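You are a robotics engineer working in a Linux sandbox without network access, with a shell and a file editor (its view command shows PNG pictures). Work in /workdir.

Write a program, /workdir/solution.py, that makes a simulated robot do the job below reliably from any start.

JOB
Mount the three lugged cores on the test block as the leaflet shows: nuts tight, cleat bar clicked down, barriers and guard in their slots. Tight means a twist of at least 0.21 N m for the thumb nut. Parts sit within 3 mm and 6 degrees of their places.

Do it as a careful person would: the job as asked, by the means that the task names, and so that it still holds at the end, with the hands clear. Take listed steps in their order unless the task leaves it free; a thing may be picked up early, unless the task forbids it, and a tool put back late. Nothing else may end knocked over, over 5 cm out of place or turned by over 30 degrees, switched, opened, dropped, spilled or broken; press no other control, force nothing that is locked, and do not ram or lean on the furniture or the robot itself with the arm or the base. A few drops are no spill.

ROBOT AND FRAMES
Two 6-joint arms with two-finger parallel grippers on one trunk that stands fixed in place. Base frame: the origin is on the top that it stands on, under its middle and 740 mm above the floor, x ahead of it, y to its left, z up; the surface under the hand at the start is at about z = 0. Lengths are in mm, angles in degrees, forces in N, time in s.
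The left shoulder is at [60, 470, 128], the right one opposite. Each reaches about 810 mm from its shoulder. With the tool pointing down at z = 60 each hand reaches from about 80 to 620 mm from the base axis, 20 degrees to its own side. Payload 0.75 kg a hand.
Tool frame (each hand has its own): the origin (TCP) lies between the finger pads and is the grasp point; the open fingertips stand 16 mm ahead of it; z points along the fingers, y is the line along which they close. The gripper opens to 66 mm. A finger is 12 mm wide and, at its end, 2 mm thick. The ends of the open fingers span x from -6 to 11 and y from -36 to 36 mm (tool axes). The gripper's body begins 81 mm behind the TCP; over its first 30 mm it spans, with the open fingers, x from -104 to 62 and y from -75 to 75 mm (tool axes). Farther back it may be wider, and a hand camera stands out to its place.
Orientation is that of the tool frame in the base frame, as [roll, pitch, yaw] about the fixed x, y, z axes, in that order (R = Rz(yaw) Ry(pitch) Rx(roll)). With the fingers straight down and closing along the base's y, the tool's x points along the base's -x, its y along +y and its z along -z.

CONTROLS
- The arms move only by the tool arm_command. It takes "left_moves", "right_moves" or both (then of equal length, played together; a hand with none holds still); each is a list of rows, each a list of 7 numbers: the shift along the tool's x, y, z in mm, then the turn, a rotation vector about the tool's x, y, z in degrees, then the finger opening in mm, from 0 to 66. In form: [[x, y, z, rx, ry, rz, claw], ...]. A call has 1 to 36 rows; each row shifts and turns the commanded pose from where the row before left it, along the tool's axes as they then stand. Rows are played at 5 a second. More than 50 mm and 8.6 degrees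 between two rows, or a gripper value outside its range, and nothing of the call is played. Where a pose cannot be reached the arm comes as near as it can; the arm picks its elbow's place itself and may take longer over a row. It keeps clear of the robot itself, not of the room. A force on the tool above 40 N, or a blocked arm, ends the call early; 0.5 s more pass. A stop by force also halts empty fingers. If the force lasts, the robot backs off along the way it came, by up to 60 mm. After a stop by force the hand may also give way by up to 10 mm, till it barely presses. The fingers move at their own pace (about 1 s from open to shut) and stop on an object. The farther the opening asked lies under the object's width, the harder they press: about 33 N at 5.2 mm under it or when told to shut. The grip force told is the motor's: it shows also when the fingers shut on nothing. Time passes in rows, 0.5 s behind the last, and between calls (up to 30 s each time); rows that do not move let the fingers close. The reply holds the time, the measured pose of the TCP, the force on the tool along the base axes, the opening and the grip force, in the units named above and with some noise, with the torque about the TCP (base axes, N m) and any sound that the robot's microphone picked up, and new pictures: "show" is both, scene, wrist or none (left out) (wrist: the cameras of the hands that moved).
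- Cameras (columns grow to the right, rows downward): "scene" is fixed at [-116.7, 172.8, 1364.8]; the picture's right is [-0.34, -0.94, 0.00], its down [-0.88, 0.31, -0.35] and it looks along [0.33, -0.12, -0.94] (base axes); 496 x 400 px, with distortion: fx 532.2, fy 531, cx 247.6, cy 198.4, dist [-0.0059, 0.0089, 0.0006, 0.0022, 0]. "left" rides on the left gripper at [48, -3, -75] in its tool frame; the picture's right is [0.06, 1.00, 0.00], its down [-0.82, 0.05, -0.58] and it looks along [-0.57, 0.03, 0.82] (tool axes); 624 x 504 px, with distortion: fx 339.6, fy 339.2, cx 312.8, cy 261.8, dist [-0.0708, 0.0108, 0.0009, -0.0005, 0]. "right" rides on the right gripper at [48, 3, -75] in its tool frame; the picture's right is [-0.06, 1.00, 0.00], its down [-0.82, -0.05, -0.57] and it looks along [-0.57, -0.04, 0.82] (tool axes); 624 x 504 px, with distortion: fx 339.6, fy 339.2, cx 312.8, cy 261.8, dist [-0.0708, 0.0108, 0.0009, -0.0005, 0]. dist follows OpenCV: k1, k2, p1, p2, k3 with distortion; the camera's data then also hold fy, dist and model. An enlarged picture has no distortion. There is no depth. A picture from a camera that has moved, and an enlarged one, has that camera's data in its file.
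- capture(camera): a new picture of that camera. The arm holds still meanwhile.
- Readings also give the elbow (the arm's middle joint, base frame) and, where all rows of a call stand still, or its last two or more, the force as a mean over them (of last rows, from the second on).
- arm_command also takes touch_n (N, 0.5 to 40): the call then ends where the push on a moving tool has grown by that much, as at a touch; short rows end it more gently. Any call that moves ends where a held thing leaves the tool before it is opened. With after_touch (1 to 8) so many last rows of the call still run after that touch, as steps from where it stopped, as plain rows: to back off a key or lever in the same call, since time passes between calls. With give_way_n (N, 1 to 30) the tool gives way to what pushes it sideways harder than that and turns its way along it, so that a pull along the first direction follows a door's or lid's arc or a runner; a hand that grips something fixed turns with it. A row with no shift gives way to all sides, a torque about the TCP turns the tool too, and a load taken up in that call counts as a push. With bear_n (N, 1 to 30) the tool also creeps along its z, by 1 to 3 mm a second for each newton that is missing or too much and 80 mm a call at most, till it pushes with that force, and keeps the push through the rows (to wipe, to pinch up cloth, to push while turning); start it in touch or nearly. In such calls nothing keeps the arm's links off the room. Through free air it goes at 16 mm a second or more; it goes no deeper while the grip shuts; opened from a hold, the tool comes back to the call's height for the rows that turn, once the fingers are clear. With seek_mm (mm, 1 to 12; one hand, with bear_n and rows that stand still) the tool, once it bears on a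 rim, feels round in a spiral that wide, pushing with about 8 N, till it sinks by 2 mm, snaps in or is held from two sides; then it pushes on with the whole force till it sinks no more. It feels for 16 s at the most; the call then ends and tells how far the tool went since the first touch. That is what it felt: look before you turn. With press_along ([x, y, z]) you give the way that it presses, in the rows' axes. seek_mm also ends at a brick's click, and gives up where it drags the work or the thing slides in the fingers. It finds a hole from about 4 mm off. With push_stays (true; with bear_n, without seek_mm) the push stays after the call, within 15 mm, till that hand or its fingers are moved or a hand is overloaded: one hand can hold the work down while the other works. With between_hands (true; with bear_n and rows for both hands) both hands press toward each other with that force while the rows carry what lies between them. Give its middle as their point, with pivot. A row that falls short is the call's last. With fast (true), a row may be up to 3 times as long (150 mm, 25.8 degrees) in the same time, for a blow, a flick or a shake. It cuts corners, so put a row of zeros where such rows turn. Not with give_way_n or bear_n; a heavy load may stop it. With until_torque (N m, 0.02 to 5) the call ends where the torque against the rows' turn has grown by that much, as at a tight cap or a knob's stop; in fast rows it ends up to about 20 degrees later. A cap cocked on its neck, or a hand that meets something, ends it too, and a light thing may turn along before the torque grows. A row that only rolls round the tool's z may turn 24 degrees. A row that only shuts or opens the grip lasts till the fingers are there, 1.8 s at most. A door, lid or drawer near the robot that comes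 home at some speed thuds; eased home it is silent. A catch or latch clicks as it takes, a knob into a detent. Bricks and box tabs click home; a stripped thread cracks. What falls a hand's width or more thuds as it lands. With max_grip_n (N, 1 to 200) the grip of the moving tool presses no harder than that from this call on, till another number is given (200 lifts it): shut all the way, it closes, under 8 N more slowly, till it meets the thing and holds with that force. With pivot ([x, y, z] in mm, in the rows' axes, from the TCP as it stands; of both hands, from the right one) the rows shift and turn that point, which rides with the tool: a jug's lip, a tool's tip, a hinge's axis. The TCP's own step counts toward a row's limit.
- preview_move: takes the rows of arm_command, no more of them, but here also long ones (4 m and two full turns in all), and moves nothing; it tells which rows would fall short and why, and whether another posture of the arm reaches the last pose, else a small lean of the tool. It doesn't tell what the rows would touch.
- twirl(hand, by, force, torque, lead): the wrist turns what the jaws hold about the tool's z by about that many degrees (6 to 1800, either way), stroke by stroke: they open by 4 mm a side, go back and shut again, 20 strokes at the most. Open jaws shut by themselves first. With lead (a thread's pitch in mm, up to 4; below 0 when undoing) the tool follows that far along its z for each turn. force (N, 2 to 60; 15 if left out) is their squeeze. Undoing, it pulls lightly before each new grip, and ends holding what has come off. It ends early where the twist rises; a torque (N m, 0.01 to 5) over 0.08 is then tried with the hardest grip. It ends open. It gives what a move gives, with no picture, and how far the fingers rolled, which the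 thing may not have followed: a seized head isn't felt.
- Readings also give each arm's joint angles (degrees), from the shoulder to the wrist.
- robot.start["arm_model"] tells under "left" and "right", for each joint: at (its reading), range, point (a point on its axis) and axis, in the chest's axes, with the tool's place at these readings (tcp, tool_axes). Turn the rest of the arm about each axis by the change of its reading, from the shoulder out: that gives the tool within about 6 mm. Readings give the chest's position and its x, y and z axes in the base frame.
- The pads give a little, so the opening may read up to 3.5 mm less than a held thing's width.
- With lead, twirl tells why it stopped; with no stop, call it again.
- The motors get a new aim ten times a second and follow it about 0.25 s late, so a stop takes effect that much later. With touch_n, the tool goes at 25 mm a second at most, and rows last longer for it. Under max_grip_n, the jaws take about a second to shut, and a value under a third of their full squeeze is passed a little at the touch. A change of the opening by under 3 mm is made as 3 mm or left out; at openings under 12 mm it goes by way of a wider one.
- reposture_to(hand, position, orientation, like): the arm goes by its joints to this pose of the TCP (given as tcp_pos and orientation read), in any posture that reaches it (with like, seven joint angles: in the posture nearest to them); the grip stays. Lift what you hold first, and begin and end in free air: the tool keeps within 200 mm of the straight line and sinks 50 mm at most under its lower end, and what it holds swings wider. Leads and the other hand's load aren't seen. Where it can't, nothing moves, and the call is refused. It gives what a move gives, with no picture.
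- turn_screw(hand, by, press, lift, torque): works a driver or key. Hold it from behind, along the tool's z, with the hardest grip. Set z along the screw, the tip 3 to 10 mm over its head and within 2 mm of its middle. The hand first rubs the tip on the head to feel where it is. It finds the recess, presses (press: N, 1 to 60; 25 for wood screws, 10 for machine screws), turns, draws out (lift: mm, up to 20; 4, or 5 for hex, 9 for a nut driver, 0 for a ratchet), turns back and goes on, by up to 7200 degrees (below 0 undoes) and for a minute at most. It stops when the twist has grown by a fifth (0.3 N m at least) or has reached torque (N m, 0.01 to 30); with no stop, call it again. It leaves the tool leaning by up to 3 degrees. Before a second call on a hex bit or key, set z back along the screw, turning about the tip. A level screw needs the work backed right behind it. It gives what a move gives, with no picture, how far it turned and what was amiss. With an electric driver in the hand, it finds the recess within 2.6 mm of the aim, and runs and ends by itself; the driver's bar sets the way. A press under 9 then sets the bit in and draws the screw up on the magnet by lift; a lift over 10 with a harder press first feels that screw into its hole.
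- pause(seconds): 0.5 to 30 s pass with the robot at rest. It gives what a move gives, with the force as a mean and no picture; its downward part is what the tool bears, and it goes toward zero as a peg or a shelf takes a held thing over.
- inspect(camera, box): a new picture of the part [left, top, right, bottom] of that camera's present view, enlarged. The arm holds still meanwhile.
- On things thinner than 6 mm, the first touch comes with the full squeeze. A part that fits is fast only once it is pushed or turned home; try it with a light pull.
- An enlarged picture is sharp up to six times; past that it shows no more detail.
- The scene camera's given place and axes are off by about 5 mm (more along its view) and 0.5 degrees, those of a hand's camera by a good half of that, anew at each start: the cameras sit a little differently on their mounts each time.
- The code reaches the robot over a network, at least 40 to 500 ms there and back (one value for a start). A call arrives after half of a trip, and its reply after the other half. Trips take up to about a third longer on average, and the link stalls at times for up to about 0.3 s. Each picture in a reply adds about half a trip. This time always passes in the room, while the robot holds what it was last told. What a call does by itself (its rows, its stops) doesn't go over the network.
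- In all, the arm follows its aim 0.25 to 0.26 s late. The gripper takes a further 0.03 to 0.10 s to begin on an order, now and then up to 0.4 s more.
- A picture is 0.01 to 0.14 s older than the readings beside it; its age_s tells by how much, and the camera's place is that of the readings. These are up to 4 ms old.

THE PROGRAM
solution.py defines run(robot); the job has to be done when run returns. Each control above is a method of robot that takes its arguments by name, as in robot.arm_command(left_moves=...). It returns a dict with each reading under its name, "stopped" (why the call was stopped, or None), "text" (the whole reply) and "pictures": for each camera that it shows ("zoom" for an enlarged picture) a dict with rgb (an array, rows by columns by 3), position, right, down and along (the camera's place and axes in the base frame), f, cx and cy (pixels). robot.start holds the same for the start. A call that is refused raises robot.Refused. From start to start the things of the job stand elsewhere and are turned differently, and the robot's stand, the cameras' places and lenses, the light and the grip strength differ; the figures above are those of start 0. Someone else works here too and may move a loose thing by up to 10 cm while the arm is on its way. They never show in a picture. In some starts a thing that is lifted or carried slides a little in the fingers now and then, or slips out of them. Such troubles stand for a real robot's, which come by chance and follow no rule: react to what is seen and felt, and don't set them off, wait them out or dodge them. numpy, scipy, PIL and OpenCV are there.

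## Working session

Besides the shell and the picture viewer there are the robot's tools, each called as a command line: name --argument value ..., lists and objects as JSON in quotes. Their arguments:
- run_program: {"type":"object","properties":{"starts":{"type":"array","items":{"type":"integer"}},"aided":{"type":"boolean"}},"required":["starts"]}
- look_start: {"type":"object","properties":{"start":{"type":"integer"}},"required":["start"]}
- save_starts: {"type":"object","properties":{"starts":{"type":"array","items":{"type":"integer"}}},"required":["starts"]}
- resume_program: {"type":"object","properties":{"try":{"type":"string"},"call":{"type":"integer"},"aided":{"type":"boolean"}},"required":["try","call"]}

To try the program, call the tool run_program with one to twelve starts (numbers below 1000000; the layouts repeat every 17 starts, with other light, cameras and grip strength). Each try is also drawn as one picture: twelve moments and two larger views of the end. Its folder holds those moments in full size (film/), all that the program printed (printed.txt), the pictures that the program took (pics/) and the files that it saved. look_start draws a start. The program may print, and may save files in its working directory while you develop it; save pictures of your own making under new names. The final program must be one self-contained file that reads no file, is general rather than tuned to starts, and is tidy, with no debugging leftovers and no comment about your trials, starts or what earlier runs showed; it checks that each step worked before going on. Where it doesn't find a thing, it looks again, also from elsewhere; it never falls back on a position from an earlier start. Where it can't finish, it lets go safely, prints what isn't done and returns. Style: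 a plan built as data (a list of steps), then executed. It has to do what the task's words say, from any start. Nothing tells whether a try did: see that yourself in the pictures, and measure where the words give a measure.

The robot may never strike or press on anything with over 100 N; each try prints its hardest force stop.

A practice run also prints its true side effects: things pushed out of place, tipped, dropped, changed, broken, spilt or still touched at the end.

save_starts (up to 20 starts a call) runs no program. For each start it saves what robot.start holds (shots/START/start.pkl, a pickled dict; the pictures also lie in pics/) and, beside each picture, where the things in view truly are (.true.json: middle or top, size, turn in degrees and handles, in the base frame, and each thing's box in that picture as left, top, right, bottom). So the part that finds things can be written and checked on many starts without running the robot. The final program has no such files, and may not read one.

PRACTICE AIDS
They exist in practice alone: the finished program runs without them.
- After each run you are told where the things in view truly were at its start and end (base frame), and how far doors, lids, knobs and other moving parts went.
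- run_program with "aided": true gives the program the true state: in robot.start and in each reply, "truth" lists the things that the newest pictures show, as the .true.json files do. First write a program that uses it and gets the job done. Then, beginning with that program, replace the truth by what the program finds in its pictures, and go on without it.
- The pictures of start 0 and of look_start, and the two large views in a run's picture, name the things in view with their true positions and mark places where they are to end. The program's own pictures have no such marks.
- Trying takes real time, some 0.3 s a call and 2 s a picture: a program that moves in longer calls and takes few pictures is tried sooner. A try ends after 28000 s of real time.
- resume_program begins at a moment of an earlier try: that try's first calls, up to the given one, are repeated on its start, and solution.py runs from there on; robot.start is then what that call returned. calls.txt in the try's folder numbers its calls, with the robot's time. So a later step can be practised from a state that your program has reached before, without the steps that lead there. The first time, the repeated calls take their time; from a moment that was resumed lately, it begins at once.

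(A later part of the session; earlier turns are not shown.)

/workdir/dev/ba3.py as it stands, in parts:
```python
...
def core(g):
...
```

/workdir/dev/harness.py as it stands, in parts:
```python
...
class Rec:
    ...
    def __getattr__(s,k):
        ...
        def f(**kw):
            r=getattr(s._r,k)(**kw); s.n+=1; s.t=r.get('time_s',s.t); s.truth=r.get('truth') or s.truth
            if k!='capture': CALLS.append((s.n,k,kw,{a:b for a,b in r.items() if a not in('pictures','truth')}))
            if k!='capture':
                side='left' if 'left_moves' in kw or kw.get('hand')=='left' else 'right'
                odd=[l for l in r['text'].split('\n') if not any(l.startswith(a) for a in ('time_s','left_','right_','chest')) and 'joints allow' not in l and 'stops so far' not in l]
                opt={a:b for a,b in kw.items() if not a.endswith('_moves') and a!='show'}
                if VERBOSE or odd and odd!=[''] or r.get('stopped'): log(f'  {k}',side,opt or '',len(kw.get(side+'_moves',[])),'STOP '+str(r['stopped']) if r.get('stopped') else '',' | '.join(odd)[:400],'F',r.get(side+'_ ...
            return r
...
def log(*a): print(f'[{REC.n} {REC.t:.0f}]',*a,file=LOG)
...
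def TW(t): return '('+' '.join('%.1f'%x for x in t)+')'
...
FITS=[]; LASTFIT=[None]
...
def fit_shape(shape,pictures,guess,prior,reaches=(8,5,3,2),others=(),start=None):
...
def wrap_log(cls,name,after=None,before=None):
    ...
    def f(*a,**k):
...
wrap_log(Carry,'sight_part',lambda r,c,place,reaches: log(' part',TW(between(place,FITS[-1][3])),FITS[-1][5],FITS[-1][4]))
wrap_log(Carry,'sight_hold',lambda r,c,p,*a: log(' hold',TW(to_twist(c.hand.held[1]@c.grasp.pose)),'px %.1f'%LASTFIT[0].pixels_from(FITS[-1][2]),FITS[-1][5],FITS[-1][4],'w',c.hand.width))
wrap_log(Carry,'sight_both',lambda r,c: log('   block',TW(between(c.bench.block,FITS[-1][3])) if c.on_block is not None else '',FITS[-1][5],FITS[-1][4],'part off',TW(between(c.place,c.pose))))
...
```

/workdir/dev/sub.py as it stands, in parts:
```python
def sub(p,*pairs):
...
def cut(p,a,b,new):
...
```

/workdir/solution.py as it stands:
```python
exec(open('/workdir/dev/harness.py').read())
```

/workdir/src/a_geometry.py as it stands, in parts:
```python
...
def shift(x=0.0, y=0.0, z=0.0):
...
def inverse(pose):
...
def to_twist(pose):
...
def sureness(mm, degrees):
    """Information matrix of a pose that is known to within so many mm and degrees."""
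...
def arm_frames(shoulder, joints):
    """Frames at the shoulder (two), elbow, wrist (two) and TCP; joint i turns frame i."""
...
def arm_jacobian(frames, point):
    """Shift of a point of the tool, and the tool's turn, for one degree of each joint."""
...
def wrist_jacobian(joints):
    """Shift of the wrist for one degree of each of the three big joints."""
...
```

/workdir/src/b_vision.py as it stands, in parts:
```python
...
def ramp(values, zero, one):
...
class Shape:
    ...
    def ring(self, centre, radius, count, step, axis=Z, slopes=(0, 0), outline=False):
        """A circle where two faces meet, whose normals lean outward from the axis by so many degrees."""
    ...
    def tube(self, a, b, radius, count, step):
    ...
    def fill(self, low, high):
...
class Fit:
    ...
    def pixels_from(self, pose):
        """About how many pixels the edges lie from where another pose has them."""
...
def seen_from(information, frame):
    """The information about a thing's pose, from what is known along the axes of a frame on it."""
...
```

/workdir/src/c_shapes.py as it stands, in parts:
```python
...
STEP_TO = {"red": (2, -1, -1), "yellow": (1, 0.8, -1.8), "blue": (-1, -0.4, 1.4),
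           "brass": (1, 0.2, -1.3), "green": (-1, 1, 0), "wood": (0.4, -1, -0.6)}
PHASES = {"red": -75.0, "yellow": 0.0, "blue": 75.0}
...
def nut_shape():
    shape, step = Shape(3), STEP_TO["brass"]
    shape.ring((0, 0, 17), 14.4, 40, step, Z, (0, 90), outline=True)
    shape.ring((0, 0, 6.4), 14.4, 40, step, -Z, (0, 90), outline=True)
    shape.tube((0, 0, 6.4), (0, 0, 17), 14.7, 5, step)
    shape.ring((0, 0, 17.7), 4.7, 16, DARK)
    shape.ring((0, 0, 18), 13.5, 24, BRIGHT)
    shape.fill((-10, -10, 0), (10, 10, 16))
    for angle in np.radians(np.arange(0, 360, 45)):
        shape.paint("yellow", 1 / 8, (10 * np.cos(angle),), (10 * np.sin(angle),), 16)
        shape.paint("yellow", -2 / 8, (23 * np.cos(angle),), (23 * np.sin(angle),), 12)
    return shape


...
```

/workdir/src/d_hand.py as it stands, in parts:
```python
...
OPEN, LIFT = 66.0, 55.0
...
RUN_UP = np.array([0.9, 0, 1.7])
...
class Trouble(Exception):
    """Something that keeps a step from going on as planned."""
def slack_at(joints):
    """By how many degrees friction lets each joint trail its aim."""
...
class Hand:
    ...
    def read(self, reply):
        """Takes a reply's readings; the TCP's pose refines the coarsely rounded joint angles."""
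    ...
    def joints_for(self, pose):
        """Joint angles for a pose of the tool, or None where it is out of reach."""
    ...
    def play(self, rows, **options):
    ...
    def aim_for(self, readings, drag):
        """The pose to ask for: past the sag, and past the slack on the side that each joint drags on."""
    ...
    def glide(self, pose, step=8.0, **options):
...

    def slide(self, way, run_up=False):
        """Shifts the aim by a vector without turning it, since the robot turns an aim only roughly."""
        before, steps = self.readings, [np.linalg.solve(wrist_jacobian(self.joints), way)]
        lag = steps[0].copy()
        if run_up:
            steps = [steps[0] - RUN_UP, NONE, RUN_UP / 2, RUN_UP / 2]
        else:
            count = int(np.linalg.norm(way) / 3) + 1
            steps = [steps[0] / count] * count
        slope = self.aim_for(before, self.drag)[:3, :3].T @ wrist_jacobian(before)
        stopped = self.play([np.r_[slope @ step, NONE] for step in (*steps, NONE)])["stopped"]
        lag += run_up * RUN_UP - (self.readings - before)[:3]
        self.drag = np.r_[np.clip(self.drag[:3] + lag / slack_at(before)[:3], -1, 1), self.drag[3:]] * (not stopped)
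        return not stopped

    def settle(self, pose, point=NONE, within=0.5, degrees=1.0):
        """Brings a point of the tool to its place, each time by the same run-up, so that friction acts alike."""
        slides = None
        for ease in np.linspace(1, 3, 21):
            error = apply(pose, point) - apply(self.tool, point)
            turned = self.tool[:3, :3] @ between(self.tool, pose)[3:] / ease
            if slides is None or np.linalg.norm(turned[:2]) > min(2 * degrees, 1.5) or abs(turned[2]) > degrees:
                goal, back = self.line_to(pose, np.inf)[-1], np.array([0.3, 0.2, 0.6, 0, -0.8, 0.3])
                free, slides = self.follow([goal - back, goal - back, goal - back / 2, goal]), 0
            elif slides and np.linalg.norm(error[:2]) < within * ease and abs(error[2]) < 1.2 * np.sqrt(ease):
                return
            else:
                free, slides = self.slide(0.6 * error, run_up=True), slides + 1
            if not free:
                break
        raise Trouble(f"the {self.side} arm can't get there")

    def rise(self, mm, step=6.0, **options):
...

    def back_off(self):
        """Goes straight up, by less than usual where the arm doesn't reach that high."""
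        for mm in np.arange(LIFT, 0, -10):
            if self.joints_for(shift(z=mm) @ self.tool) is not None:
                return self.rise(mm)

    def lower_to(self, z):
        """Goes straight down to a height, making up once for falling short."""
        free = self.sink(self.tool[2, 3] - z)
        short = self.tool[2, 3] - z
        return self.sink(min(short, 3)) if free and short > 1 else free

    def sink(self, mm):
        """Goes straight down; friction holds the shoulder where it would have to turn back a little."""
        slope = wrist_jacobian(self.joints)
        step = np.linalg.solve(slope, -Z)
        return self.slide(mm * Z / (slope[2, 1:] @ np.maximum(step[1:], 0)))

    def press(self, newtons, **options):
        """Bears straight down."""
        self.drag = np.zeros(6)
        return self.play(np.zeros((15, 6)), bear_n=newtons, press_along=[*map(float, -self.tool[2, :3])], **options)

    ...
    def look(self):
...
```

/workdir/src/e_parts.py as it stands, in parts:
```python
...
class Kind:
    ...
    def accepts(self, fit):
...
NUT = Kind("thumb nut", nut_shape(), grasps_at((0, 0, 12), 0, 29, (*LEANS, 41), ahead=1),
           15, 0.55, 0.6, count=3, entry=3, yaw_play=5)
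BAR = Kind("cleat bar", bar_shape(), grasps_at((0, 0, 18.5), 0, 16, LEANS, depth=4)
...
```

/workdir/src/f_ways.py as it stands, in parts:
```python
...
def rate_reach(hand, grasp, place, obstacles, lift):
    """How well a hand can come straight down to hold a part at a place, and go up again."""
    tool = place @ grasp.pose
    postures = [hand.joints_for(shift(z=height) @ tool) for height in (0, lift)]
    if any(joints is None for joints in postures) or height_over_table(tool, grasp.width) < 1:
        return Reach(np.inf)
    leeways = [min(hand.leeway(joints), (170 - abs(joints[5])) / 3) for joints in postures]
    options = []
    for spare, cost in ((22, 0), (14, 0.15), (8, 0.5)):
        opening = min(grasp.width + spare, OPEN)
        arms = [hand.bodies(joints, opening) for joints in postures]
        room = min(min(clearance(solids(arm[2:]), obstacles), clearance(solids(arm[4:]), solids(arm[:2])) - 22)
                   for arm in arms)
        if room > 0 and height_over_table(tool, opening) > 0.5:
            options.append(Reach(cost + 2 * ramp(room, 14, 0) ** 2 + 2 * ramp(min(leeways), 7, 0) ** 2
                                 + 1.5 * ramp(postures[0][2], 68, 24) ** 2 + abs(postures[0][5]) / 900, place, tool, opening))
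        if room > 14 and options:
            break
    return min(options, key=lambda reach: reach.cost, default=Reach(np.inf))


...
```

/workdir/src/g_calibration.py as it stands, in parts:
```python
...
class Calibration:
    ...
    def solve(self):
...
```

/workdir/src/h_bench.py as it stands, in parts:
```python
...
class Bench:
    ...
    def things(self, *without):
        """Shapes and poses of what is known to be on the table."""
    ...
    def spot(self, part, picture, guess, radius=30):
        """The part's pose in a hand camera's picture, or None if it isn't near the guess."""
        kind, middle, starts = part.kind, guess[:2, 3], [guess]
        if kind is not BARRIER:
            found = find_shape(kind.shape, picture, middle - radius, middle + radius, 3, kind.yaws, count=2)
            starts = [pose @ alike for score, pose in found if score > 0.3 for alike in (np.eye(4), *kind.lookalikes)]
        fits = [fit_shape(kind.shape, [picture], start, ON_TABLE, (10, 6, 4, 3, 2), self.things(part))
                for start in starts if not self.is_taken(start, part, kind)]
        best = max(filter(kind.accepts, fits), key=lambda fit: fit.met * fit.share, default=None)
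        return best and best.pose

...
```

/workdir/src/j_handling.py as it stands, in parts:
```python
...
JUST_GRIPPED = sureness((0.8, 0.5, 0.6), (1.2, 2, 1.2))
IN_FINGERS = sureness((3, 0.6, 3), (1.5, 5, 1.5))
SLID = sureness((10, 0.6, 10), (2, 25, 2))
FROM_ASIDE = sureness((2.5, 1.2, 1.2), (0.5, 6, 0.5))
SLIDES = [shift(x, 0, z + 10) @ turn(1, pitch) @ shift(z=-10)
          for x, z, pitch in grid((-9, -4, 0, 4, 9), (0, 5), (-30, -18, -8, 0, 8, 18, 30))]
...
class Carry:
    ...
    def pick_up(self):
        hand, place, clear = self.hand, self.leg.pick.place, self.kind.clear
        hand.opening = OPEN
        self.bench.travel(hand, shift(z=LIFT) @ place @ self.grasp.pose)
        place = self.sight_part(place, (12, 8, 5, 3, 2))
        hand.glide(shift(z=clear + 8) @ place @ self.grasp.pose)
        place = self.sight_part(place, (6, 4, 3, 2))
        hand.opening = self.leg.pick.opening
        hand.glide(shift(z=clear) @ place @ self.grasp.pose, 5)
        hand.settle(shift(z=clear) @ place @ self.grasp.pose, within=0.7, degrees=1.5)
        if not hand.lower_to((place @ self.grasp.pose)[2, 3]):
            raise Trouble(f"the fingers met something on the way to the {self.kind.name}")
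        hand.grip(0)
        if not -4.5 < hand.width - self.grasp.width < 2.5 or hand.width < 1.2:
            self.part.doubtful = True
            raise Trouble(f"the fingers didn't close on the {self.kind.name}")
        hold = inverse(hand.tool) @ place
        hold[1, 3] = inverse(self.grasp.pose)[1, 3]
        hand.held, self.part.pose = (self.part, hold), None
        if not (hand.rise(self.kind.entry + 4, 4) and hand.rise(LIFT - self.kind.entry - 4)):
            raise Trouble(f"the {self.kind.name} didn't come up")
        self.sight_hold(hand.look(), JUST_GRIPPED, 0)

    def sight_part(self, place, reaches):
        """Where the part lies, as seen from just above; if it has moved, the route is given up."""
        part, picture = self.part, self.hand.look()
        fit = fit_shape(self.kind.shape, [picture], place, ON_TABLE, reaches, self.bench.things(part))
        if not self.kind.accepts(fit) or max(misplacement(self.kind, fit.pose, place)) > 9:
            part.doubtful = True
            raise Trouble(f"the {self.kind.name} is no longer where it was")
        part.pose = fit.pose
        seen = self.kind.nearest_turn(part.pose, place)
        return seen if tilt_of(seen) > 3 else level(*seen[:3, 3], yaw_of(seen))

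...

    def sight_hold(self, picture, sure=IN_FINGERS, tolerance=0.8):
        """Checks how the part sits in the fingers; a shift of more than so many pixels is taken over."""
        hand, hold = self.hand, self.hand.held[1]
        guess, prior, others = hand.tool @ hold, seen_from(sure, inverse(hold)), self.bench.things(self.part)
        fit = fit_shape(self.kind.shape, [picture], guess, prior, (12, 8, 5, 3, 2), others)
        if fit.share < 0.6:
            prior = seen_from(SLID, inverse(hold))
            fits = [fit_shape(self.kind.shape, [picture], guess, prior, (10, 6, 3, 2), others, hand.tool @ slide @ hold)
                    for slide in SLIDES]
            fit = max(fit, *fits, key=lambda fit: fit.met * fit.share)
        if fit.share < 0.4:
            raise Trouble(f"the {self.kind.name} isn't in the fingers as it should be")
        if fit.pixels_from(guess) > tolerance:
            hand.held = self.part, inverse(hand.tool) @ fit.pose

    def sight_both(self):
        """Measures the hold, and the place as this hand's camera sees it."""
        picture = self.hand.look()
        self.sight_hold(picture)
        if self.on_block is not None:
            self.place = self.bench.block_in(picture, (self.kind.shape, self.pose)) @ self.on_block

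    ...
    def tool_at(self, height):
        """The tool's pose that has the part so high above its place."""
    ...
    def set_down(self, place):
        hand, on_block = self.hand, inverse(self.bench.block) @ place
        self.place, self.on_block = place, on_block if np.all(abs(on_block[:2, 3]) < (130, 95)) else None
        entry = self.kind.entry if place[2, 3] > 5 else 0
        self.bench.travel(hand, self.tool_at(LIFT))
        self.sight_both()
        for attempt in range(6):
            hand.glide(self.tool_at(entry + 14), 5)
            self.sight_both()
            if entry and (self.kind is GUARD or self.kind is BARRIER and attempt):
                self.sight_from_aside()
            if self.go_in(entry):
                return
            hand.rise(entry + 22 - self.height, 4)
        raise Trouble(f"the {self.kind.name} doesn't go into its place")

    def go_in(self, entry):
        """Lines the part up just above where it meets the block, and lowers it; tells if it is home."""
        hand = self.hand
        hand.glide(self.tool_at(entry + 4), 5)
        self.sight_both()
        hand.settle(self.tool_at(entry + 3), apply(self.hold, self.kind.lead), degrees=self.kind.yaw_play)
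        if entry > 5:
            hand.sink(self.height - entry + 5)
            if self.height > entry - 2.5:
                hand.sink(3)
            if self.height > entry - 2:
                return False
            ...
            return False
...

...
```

```bash
cd /workdir; cat > /tmp/e.py <<'E'
exec(open('/workdir/dev/sub.py').read())
cut('src/c_shapes.py','    shape.ring((0, 0, 17), 14.4','    shape.fill((-10, -10, 0)','''    shape.ring((0, 0, 18), 13.2, 40, step, Z, (0, 45), outline=True)
    shape.ring((0, 0, 16.8), 14.4, 40, step, Z, (45, 90), outline=True)
    shape.ring((0, 0, 6.4), 14.4, 40, step, -Z, (0, 90), outline=True)
    shape.tube((0, 0, 6.4), (0, 0, 16.8), 14.4, 5, step)
    shape.ring((0, 0, 17.8), 4.9, 16, DARK)
''')
sub('src/c_shapes.py','"brass": (1, 0.2, -1.3)','"brass": (1, 0.2, -1.55)')
cut('src/d_hand.py','    def slide(self','    def settle(self','''    def slide(self, way, run_up=False):
        """Shifts the TCP by a vector without turning the aim, since the robot turns an aim only roughly."""
        before, frames = self.readings, arm_frames(self.shoulder, self.joints)
        slope, slack = wrist_jacobian(self.joints), slack_at(before)[:3]
        shoulder = arm_jacobian(frames, frames[-1][:3, 3])[:3, 1]
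        stuck = np.clip(np.linalg.solve(slope - np.outer(shoulder, Y), way)[1],
                        -slack[1] * (1 + self.drag[1]), slack[1] * (1 - self.drag[1]))
        step, count = np.linalg.solve(slope, way + stuck * shoulder), int(np.linalg.norm(way) / 3) + 1
        steps = [step - RUN_UP, NONE, RUN_UP / 2, RUN_UP / 2] if run_up else [step / count] * count
        to_row = self.aim_for(before, self.drag)[:3, :3].T @ wrist_jacobian(before)
        free = not self.play([np.r_[to_row @ step, NONE] for step in (*steps, NONE)])["stopped"]
        lag = step + run_up * RUN_UP - (self.readings - before)[:3]
        self.drag = free * np.r_[np.clip(self.drag[:3] + lag / slack, -1, 1), self.drag[3:]]
        return free

''')
cut('src/d_hand.py','    def sink(self','    def press(','''    def sink(self, mm):
        return self.slide(-mm * Z)

''')
cut('src/d_hand.py','    def back_off(self','    def lower_to(','''    def back_off(self, most=LIFT):
        """Goes straight up, by less where the arm doesn't reach that high."""
        for mm in np.arange(most, 0, -5):
            if self.joints_for(shift(z=mm) @ self.tool) is not None:
                return self.rise(mm)

''')
sub('src/f_ways.py','1.5 * ramp(postures[0][2], 68, 24) ** 2','2.5 * ramp(postures[0][2], 75, 25) ** 2')
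cut('src/j_handling.py','    def sight_hold(self','    def sight_both(','''    def sight_hold(self, picture, fresh=False):
        """Checks how the part sits in the fingers; once known, that changes only on clear evidence."""
        hand, hold = self.hand, self.hand.held[1]
        guess, others = hand.tool @ hold, self.bench.things(self.part)

        def fit_from(slide, sure, reaches):
            return fit_shape(self.kind.shape, [picture], guess, seen_from(sure, inverse(hold)), reaches, others,
                             hand.tool @ slide @ hold)

        fit = fit_from(np.eye(4), JUST_GRIPPED, (12, 8, 5, 3, 2) if fresh else (4, 3, 2))
        if fit.share < self.kind.least_share:
            slid = max((fit_from(slide, SLID, (10, 6, 3, 2)) for slide in SLIDES), key=lambda fit: fit.met * fit.share)
            fit = slid if slid.share > fit.share + 0.15 else fit
        if fit.share < 0.4:
            raise Trouble(f"the {self.kind.name} isn't in the fingers as it should be")
        if fresh or fit.pixels_from(guess) > 0.8:
            hand.held = self.part, inverse(hand.tool) @ fit.pose

''')
sub('src/j_handling.py','self.sight_hold(hand.look(), JUST_GRIPPED, 0)','self.sight_hold(hand.look(), fresh=True)',
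'IN_FINGERS = sureness((3, 0.6, 3), (1.5, 5, 1.5))\n','',
'hand.rise(entry + 22 - self.height, 4)','hand.back_off(entry + 22 - self.height)',
'hand.glide(self.tool_at(entry + 4), 5)','hand.glide(self.tool_at(entry + 7), 5)',
'hand.settle(self.tool_at(entry + 3),','hand.settle(self.tool_at(entry + 4.5),',
'hand.glide(self.tool_at(entry + 14), 5)','hand.glide(self.tool_at(entry + 16), 5)',
'if not self.kind.accepts(fit) or max(','if fit.share < 0.8 * self.kind.least_share or max(')
sub('src/e_parts.py','15, 0.55, 0.6, count=3','15, 0.55, 0.75, count=3')
sub('src/h_bench.py','''        kind, middle, starts = part.kind, guess[:2, 3], [guess]
''','''        kind, middle, starts = part.kind, guess[:2, 3], [guess]
''','starts = [pose @ alike for','starts += [pose @ alike for')
sub('dev/harness.py',"wrap_log(Carry,'sight_hold',lambda r,c,p,*a: log(' hold',TW(to_twist(c.hand.held[1]@c.grasp.pose)),'px %.1f'%LASTFIT[0].pixels_from(FITS[-1][2]),FITS[-1][5],FITS[-1][4],'w',c.hand.width))",
"def _hl(r,c,p,**k):\n    fs=[f for f in FITS[-80:] if f[0]==p.n and f[1]==c.kind.name]; b=max(fs,key=lambda f:f[5]**2/max(f[4],1)); log(' hold',TW(to_twist(c.hand.held[1]@c.grasp.pose)),fs[0][5],fs[0][4],*(('slid',b[5],b[4]) if len(fs)>1 else ()),'w',c.hand.width)\nwrap_log(Carry,'sight_hold',_hl)",
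"log(f'  {k}',side,opt or ''","log(f'  {k}',side,r.get(side+'_tcp_pos') if r.get('stopped') else '',opt or ''")
E
python3 /tmp/e.py; python3 -c "
exec(open('/workdir/dev/core.py').read())"
```

```text
(no output)
```

run_program --starts '[0,3,4,6,7,9,10,11]'

```text
start 0: the program ran to its end; ended at 2175 s after 906 calls; force stops 0; side effects: none; picture: runs/034_start0/film.png
truly, at the start (base frame, mm): lugged core middle [351.0, 230.0, 9.0], turned -73.0 degrees; lugged core middle [132.0, 240.0, 9.0], turned -168.0 degrees; lugged core middle [364.0, 359.0, 9.0], turned -110.0 degrees; phase barrier middle [362.0, -231.0, 42.0], turned -66.0 degrees; phase barrier middle [387.0, -285.0, 42.0], turned -66.0 degrees; terminal guard middle [326.0, 19.0, 47.0], turned -170.0 degrees; thumb nut middle [470.0, -98.0, 9.0], turned -129.0 degrees; thumb nut middle [316.0, -426.0, 9.0], turned -156.0 degrees; thumb nut middle [130.0, -335.0, 9.0], turned -39.0 degrees; cleat bar middle [480.0, -241.0, 12.0], turned 83.0 degrees; slotted plywood holder middle [374.0, -258.0, 13.0], turned -66.0 degrees; leaflet middle [674.0, 36.0, 133.0], turned -90.0 degrees
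truly, at the end (base frame, mm): lugged core middle [306.0, -1.0, 41.0], turned -90.0 degrees; lugged core middle [306.0, -76.0, 41.0], turned -90.0 degrees; lugged core middle [306.0, 74.0, 41.0], turned -90.0 degrees; phase barrier middle [370.0, 38.0, 42.0], turned 90.0 degrees; phase barrier middle [370.0, -37.0, 42.0], turned -90.0 degrees; terminal guard middle [429.0, 252.0, 40.0], turned -150.0 degrees; thumb nut middle [370.0, 75.0, 45.0], turned 123.0 degrees; thumb nut middle [370.0, -75.0, 45.0], turned -162.0 degrees; thumb nut middle [370.0, 0.0, 45.0], turned 51.0 degrees; cleat bar middle [265.0, 0.0, 63.0], turned -90.0 degrees; slotted plywood holder middle [374.0, -258.0, 13.0], turned -66.0 degrees
Stopped: the guard wasn't found. Not done: guard in its slots.

start 3: the program ran to its end; ended at 435 s after 197 calls; force stops 0; side effects: none; picture: runs/034_start3/film.png
truly, at the start (base frame, mm): lugged core middle [388.0, -152.0, 9.0], turned -145.0 degrees; lugged core middle [235.0, -220.0, 9.0], turned 60.0 degrees; lugged core middle [226.0, -390.0, 9.0], turned -2.0 degrees; phase barrier middle [66.0, 258.0, 42.0], turned 87.0 degrees; phase barrier middle [70.0, 318.0, 42.0], turned 87.0 degrees; terminal guard middle [15.0, -216.0, 47.0], turned 92.0 degrees; thumb nut middle [320.0, -25.0, 9.0], turned -76.0 degrees; thumb nut middle [27.0, 117.0, 9.0], turned -46.0 degrees; thumb nut middle [354.0, 378.0, 9.0], turned -34.0 degrees; cleat bar middle [420.0, 206.0, 12.0], turned -91.0 degrees; slotted plywood holder middle [68.0, 288.0, 13.0], turned 87.0 degrees
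truly, at the end (base frame, mm): lugged core middle [192.0, 1.0, 41.0], turned 90.0 degrees; lugged core middle [192.0, 74.0, 41.0], turned 90.0 degrees; lugged core middle [192.0, -75.0, 41.0], turned 90.0 degrees; phase barrier middle [66.0, 258.0, 42.0], turned 87.0 degrees; phase barrier middle [70.0, 318.0, 42.0], turned 87.0 degrees; terminal guard middle [15.0, -216.0, 47.0], turned 92.0 degrees; thumb nut middle [130.0, -75.0, 52.0], turned -82.0 degrees; thumb nut middle [27.0, 117.0, 9.0], turned -46.0 degrees; thumb nut middle [354.0, 378.0, 9.0], turned -34.0 degrees; cleat bar middle [420.0, 206.0, 12.0], turned -91.0 degrees; slotted plywood holder middle [68.0, 288.0, 13.0], turned 87.0 degrees
Stopped: neither hand can turn the nut. Not done: thumb nut tight on the red core; thumb nut tight on the yellow core; thumb nut tight on the blue core; cleat bar clicked down; barrier between red and yellow; barrier between yellow and blue; guard in its slots.

start 4: the program ran to its end; ended at 198 s after 72 calls; force stops 0; side effects: none; picture: runs/034_start4/film.png
truly, at the start (base frame, mm): lugged core middle [256.0, 338.0, 9.0], turned 23.0 degrees; lugged core middle [384.0, 333.0, 9.0], turned -174.0 degrees; lugged core middle [464.0, -25.0, 9.0], turned -7.0 degrees; phase barrier middle [315.0, -196.0, 42.0], turned -100.0 degrees; phase barrier middle [304.0, -255.0, 42.0], turned -100.0 degrees; terminal guard middle [464.0, 375.0, 47.0], turned 91.0 degrees; thumb nut middle [174.0, 6.0, 9.0], turned -63.0 degrees; thumb nut middle [203.0, -264.0, 9.0], turned -3.0 degrees; thumb nut middle [575.0, -252.0, 9.0], turned 14.0 degrees; cleat bar middle [443.0, -231.0, 12.0], turned -93.0 degrees; slotted plywood holder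 middle [309.0, -226.0, 13.0], turned -100.0 degrees; leaflet middle [639.0, 108.0, 133.0], turned -89.0 degrees
truly, at the end (base frame, mm): lugged core middle [256.0, 338.0, 9.0], turned 23.0 degrees; lugged core middle [384.0, 333.0, 9.0], turned -174.0 degrees; lugged core middle [510.0, -45.0, 9.0], turned 20.0 degrees; phase barrier middle [315.0, -196.0, 42.0], turned -100.0 degrees; phase barrier middle [304.0, -255.0, 42.0], turned -100.0 degrees; terminal guard middle [464.0, 375.0, 47.0], turned 91.0 degrees; thumb nut middle [174.0, 6.0, 9.0], turned -63.0 degrees; thumb nut middle [203.0, -264.0, 9.0], turned -3.0 degrees; thumb nut middle [575.0, -252.0, 9.0], turned 14.0 degrees; cleat bar middle [443.0, -231.0, 12.0], turned -93.0 degrees; slotted plywood holder middle [309.0, -226.0, 13.0], turned -100.0 degrees
Stopped: neither hand can bring the red core there. Not done: red core on its stud; yellow core on its stud; blue core on its stud; thumb nut tight on the red core; thumb nut tight on the yellow core; thumb nut tight on the blue core; cleat bar clicked down; barrier between red and yellow; barrier between yellow and blue; guard in its slots.

start 6: the program ran to its end; ended at 222 s after 103 calls; force stops 0; side effects: none; picture: runs/034_start6/film.png
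truly, at the start (base frame, mm): lugged core middle [117.0, -71.0, 9.0], turned -160.0 degrees; lugged core middle [287.0, 130.0, 9.0], turned -113.0 degrees; lugged core middle [141.0, 217.0, 9.0], turned -141.0 degrees; phase barrier middle [393.0, -321.0, 42.0], turned -93.0 degrees; phase barrier middle [389.0, -380.0, 42.0], turned -93.0 degrees; terminal guard middle [485.0, 112.0, 47.0], turned 96.0 degrees; thumb nut middle [118.0, -270.0, 9.0], turned -132.0 degrees; thumb nut middle [244.0, -332.0, 9.0], turned -119.0 degrees; thumb nut middle [490.0, -160.0, 9.0], turned 18.0 degrees; cleat bar middle [336.0, -243.0, 12.0], turned 1.0 degrees; slotted plywood holder middle [391.0, -350.0, 13.0], turned -93.0 degrees; leaflet middle [662.0, -147.0, 133.0], turned -96.0 degrees
truly, at the end (base frame, mm): lugged core middle [117.0, -71.0, 9.0], turned -160.0 degrees; lugged core middle [287.0, 130.0, 9.0], turned -113.0 degrees; lugged core middle [308.0, -25.0, 41.0], turned -90.0 degrees; phase barrier middle [393.0, -321.0, 42.0], turned -93.0 degrees; phase barrier middle [389.0, -380.0, 42.0], turned -93.0 degrees; terminal guard middle [485.0, 112.0, 47.0], turned 96.0 degrees; thumb nut middle [118.0, -270.0, 9.0], turned -132.0 degrees; thumb nut middle [244.0, -332.0, 9.0], turned -119.0 degrees; thumb nut middle [490.0, -160.0, 9.0], turned 18.0 degrees; cleat bar middle [336.0, -243.0, 12.0], turned 1.0 degrees; slotted plywood holder middle [391.0, -350.0, 13.0], turned -93.0 degrees
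Stopped: neither hand can bring the yellow core there. Not done: yellow core on its stud; blue core on its stud; thumb nut tight on the red core; thumb nut tight on the yellow core; thumb nut tight on the blue core; cleat bar clicked down; barrier between red and yellow; barrier between yellow and blue; guard in its slots.

start 7: the program ran to its end; ended at 274 s after 132 calls; force stops 0; side effects: none; picture: runs/034_start7/film.png
truly, at the start (base frame, mm): lugged core middle [482.0, 135.0, 9.0], turned -14.0 degrees; lugged core middle [202.0, 175.0, 9.0], turned -9.0 degrees; lugged core middle [409.0, 277.0, 9.0], turned 60.0 degrees; phase barrier middle [347.0, -92.0, 42.0], turned -78.0 degrees; phase barrier middle [360.0, -151.0, 42.0], turned -78.0 degrees; terminal guard middle [493.0, 498.0, 47.0], turned -22.0 degrees; thumb nut middle [450.0, -250.0, 9.0], turned -6.0 degrees; thumb nut middle [191.0, -178.0, 9.0], turned 143.0 degrees; thumb nut middle [144.0, 77.0, 9.0], turned 9.0 degrees; cleat bar middle [136.0, -302.0, 12.0], turned -47.0 degrees; slotted plywood holder middle [353.0, -121.0, 13.0], turned -78.0 degrees; leaflet middle [650.0, 77.0, 133.0], turned -89.0 degrees
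truly, at the end (base frame, mm): lugged core middle [306.0, 101.0, 41.0], turned -90.0 degrees; lugged core middle [202.0, 175.0, 9.0], turned -9.0 degrees; lugged core middle [308.0, 176.0, 41.0], turned -90.0 degrees; phase barrier middle [347.0, -92.0, 42.0], turned -78.0 degrees; phase barrier middle [360.0, -151.0, 42.0], turned -78.0 degrees; terminal guard middle [493.0, 498.0, 47.0], turned -22.0 degrees; thumb nut middle [450.0, -250.0, 9.0], turned -6.0 degrees; thumb nut middle [191.0, -178.0, 9.0], turned 143.0 degrees; thumb nut middle [144.0, 77.0, 9.0], turned 9.0 degrees; cleat bar middle [136.0, -302.0, 12.0], turned -47.0 degrees
Stopped: neither hand can bring the blue core there. Not done: blue core on its stud; thumb nut tight on the red core; thumb nut tight on the yellow core; thumb nut tight on the blue core; cleat bar clicked down; barrier between red and yellow; barrier between yellow and blue; guard in its slots.

start 9: the program ran to its end; ended at 1759 s after 640 calls; force stops 0; side effects: none; picture: runs/034_start9/film.png
truly, at the start (base frame, mm): lugged core middle [502.0, -45.0, 9.0], turned -14.0 degrees; lugged core middle [132.0, 189.0, 9.0], turned -92.0 degrees; lugged core middle [168.0, 303.0, 9.0], turned -106.0 degrees; phase barrier middle [367.0, -182.0, 42.0], turned -92.0 degrees; phase barrier middle [364.0, -242.0, 42.0], turned -92.0 degrees; terminal guard middle [491.0, 401.0, 47.0], turned -109.0 degrees; thumb nut middle [169.0, 1.0, 9.0], turned 164.0 degrees; thumb nut middle [269.0, -226.0, 9.0], turned -24.0 degrees; thumb nut middle [43.0, -243.0, 9.0], turned -2.0 degrees; cleat bar middle [469.0, -293.0, 12.0], turned 77.0 degrees; slotted plywood holder middle [365.0, -212.0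, 13.0], turned -92.0 degrees; leaflet middle [650.0, 20.0, 133.0], turned -90.0 degrees
truly, at the end (base frame, mm): lugged core middle [306.0, -1.0, 41.0], turned -90.0 degrees; lugged core middle [306.0, -76.0, 41.0], turned -90.0 degrees; lugged core middle [306.0, 74.0, 41.0], turned -90.0 degrees; phase barrier middle [370.0, 38.0, 42.0], turned 90.0 degrees; phase barrier middle [370.0, -38.0, 42.0], turned -90.0 degrees; terminal guard middle [371.0, 0.0, 59.0], turned 90.0 degrees; thumb nut middle [370.0, 75.0, 45.0], turned -67.0 degrees; thumb nut middle [370.0, 0.0, 45.0], turned -40.0 degrees; thumb nut middle [370.0, -75.0, 45.0], turned -177.0 degrees; cleat bar middle [265.0, 0.0, 63.0], turned 90.0 degrees; slotted plywood holder middle [365.0, -213.0, 13.0], turned -92.0 degrees

start 10: the program ran to its end; ended at 562 s after 242 calls; force stops 0; side effects: none; picture: runs/034_start10/film.png
truly, at the start (base frame, mm): lugged core middle [252.0, 126.0, 9.0], turned -53.0 degrees; lugged core middle [116.0, 271.0, 9.0], turned 40.0 degrees; lugged core middle [251.0, 280.0, 9.0], turned -5.0 degrees; phase barrier middle [276.0, -302.0, 42.0], turned -85.0 degrees; phase barrier middle [281.0, -361.0, 42.0], turned -85.0 degrees; terminal guard middle [408.0, 197.0, 47.0], turned -108.0 degrees; thumb nut middle [78.0, -46.0, 9.0], turned 147.0 degrees; thumb nut middle [34.0, -331.0, 9.0], turned -93.0 degrees; thumb nut middle [10.0, -115.0, 9.0], turned 70.0 degrees; cleat bar middle [386.0, -501.0, 12.0], turned 134.0 degrees; leaflet middle [518.0, -183.0, 133.0], turned -83.0 degrees; slotted plywood holder middle [278.0, -331.0, 13.0], turned -85.0 degrees
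truly, at the end (base frame, mm): lugged core middle [207.0, -100.0, 41.0], turned -90.0 degrees; lugged core middle [207.0, -174.0, 41.0], turned -90.0 degrees; lugged core middle [208.0, -25.0, 41.0], turned -90.0 degrees; phase barrier middle [276.0, -302.0, 42.0], turned -85.0 degrees; phase barrier middle [281.0, -361.0, 42.0], turned -85.0 degrees; terminal guard middle [408.0, 197.0, 47.0], turned -108.0 degrees; thumb nut middle [78.0, -46.0, 9.0], turned 147.0 degrees; thumb nut middle [34.0, -331.0, 9.0], turned -93.0 degrees; thumb nut middle [10.0, -115.0, 9.0], turned 70.0 degrees; cleat bar middle [386.0, -501.0, 12.0], turned 134.0 degrees; slotted plywood holder middle [278.0, -331.0, 13.0], turned -85.0 degrees; leaflet middle [518.0, -183.0, 133.0], turned -83.0 degrees
Stopped: neither hand can bring the thumb nut there. Not done: thumb nut tight on the red core; thumb nut tight on the yellow core; thumb nut tight on the blue core; cleat bar clicked down; barrier between red and yellow; barrier between yellow and blue; guard in its slots.

start 11: the program ran to its end; ended at 6205 s after 2562 calls; force stops 1, the hardest at 40 N; side effects: none; picture: runs/034_start11/film.png
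truly, at the start (base frame, mm): lugged core middle [302.0, 289.0, 9.0], turned -76.0 degrees; lugged core middle [458.0, 513.0, 9.0], turned -108.0 degrees; lugged core middle [133.0, 91.0, 9.0], turned 54.0 degrees; phase barrier middle [372.0, -120.0, 42.0], turned -85.0 degrees; phase barrier middle [377.0, -180.0, 42.0], turned -85.0 degrees; terminal guard middle [475.0, 320.0, 47.0], turned 95.0 degrees; thumb nut middle [161.0, -168.0, 9.0], turned -142.0 degrees; thumb nut middle [490.0, -70.0, 9.0], turned 51.0 degrees; thumb nut middle [306.0, -252.0, 9.0], turned 137.0 degrees; cleat bar middle [426.0, -353.0, 12.0], turned 179.0 degrees; slotted plywood holder middle [375.0, -150.0, 13.0], turned -85.0 degrees; leaflet middle [643.0, 87.0, 133.0], turned -88.0 degrees
truly, at the end (base frame, mm): lugged core middle [306.0, 99.0, 41.0], turned -90.0 degrees; lugged core middle [306.0, 24.0, 41.0], turned -90.0 degrees; lugged core middle [308.0, 174.0, 41.0], turned -90.0 degrees; phase barrier middle [379.0, 155.0, 41.0], turned 91.0 degrees; phase barrier middle [370.0, 138.0, 42.0], turned 90.0 degrees; terminal guard middle [475.0, 320.0, 47.0], turned 95.0 degrees; thumb nut middle [370.0, 100.0, 45.0], turned -10.0 degrees; thumb nut middle [370.0, 175.0, 45.0], turned 96.0 degrees; thumb nut middle [370.0, 25.0, 45.0], turned 92.0 degrees; cleat bar middle [265.0, 100.0, 63.0], turned 90.0 degrees; slotted plywood holder middle [375.0, -151.0, 13.0], turned -86.0 degrees
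Stopped: the barrier wasn't found. Not done: barrier between yellow and blue; guard in its slots.
```

```bash
cd /workdir; python3 dev/sm.py 034
```

```text
034_start0 |red@29 L+ L+ |yell@118 L+ L+ |blue@175 Lr+ L+ |nut@232 R+ T |nut@343 R+ T |nut@448 R+ T |clea@545 R+ |barr@579 R--+ |barr@662 R+ |guar@699 L [STOP714] <714:the guard slipped out of the fingers> |guar@716 <743:the guard wasn't found> |guar@743 <770:the guard wasn't found> |guar@770 <797:the guard wasn't found> |guar@797 <824:the guard wasn't found> |guar@824 <851:the guard wasn't found> |guar@851 <878:the guard wasn't found> |guar@878 <905:the guard wasn't found>
034_start3 |red@29 R+ |yell@89 R+ |blue@124 R+ |nut@157 R+ <189:neither hand can turn the nut> |nut@189 <191:neither hand can turn the nut> |nut@191 <192:neither hand can turn the nut> |nut@192 <193:neither hand can turn the nut> |nut@193 <194:neither hand can turn the nut> |nut@194 <195:neither hand can turn the nut> |nut@195 <196:neither hand can turn the nut> |nut@196 <197:neither hand can turn the nut>
034_start4 |red@28 L <58:the red core is no longer where it was> |red@59 <65:neither hand can bring the red core there> |red@65 <67:neither hand can bring the red core there> |red@67 <68:neither hand can bring the red core there> |red@68 <69:neither hand can bring the red core there> |red@69 <70:neither hand can bring the red core there> |red@70 <71:neither hand can bring the red core there> |red@71 <72:neither hand can bring the red core there>
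034_start6 |red@30 L+ |yell@94 <96:neither hand can bring the yellow core there> |yell@96 <97:neither hand can bring the yellow core there> |yell@97 <98:neither hand can bring the yellow core there> |yell@98 <99:neither hand can bring the yellow core there> |yell@99 <100:neither hand can bring the yellow core there> |yell@100 <101:neither hand can bring the yellow core there> |yell@101 <102:neither hand can bring the yellow core there> |yell@102 <103:neither hand can bring the yellow core there>
034_start7 |red@31 L+ |yell@89 L+ |blue@123 <125:neither hand can bring the blue core there> |blue@125 <126:neither hand can bring the blue core there> |blue@126 <127:neither hand can bring the blue core there> |blue@127 <128:neither hand can bring the blue core there> |blue@128 <129:neither hand can bring the blue core there> |blue@129 <130:neither hand can bring the blue core there> |blue@130 <131:neither hand can bring the blue core there> |blue@131 <132:neither hand can bring the blue core there>
034_start9 |red@30 L+ |yell@92 R+ |blue@128 L+ |nut@159 L+ T |nut@261 R+ T |nut@375 R+ T |clea@479 R+ |barr@517 R-+ |barr@568 R+ |guar@605 L+
034_start10 |red@29 L+ |yell@94 Lr+ R+ |blue@157 Lr <162:the blue core is no longer where it was> |blue@163 Lr+ R+ |nut@233 <235:neither hand can bring the thumb nut there> |nut@235 <236:neither hand can bring the thumb nut there> |nut@236 <237:neither hand can bring the thumb nut there> |nut@237 <238:neither hand can bring the thumb nut there> |nut@238 <239:neither hand can bring the thumb nut there> |nut@239 <240:neither hand can bring the thumb nut there> |nut@240 <241:neither hand can bring the thumb nut there> |nut@241 <242:neither hand can bring the thumb nut there>
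034_start11 |red@30 L+ |yell@199 L+ |blue@231 L+ |nut@263 L+ T |nut@362 R+ T |nut@468 R+ T |clea@574 R <585:the fingers didn't close on the cleat bar> |clea@587 R <600:the fingers didn't close on the cleat bar> |clea@602 R+ |barr@640 Rr+ L--+ <737:the barrier doesn't sit in its place> |barr@737 Rr+ L [STOP977]--+ |barr@1031 <1222:the barrier wasn't found> |barr@1222 <1413:the barrier wasn't found> |barr@1413 <1604:the barrier wasn't found> |barr@1604 <1796:the barrier wasn't found> |barr@1796 <1987:the barrier wasn't found> |barr@1987 <2178:the barrier wasn't found> |barr@2178 <2370:the barrier wasn't found> |barr@2370 <2561:the barrier wasn't found>
```

```bash
cd /workdir; wc -l src/*.py
```

```text
  162 src/a_geometry.py
  317 src/b_vision.py
  163 src/c_shapes.py
  225 src/d_hand.py
   99 src/e_parts.py
  118 src/f_ways.py
   38 src/g_calibration.py
  268 src/h_bench.py
   84 src/i_routes.py
  191 src/j_handling.py
   89 src/j_tighten.py
  105 src/k_job.py
 1859 total
```

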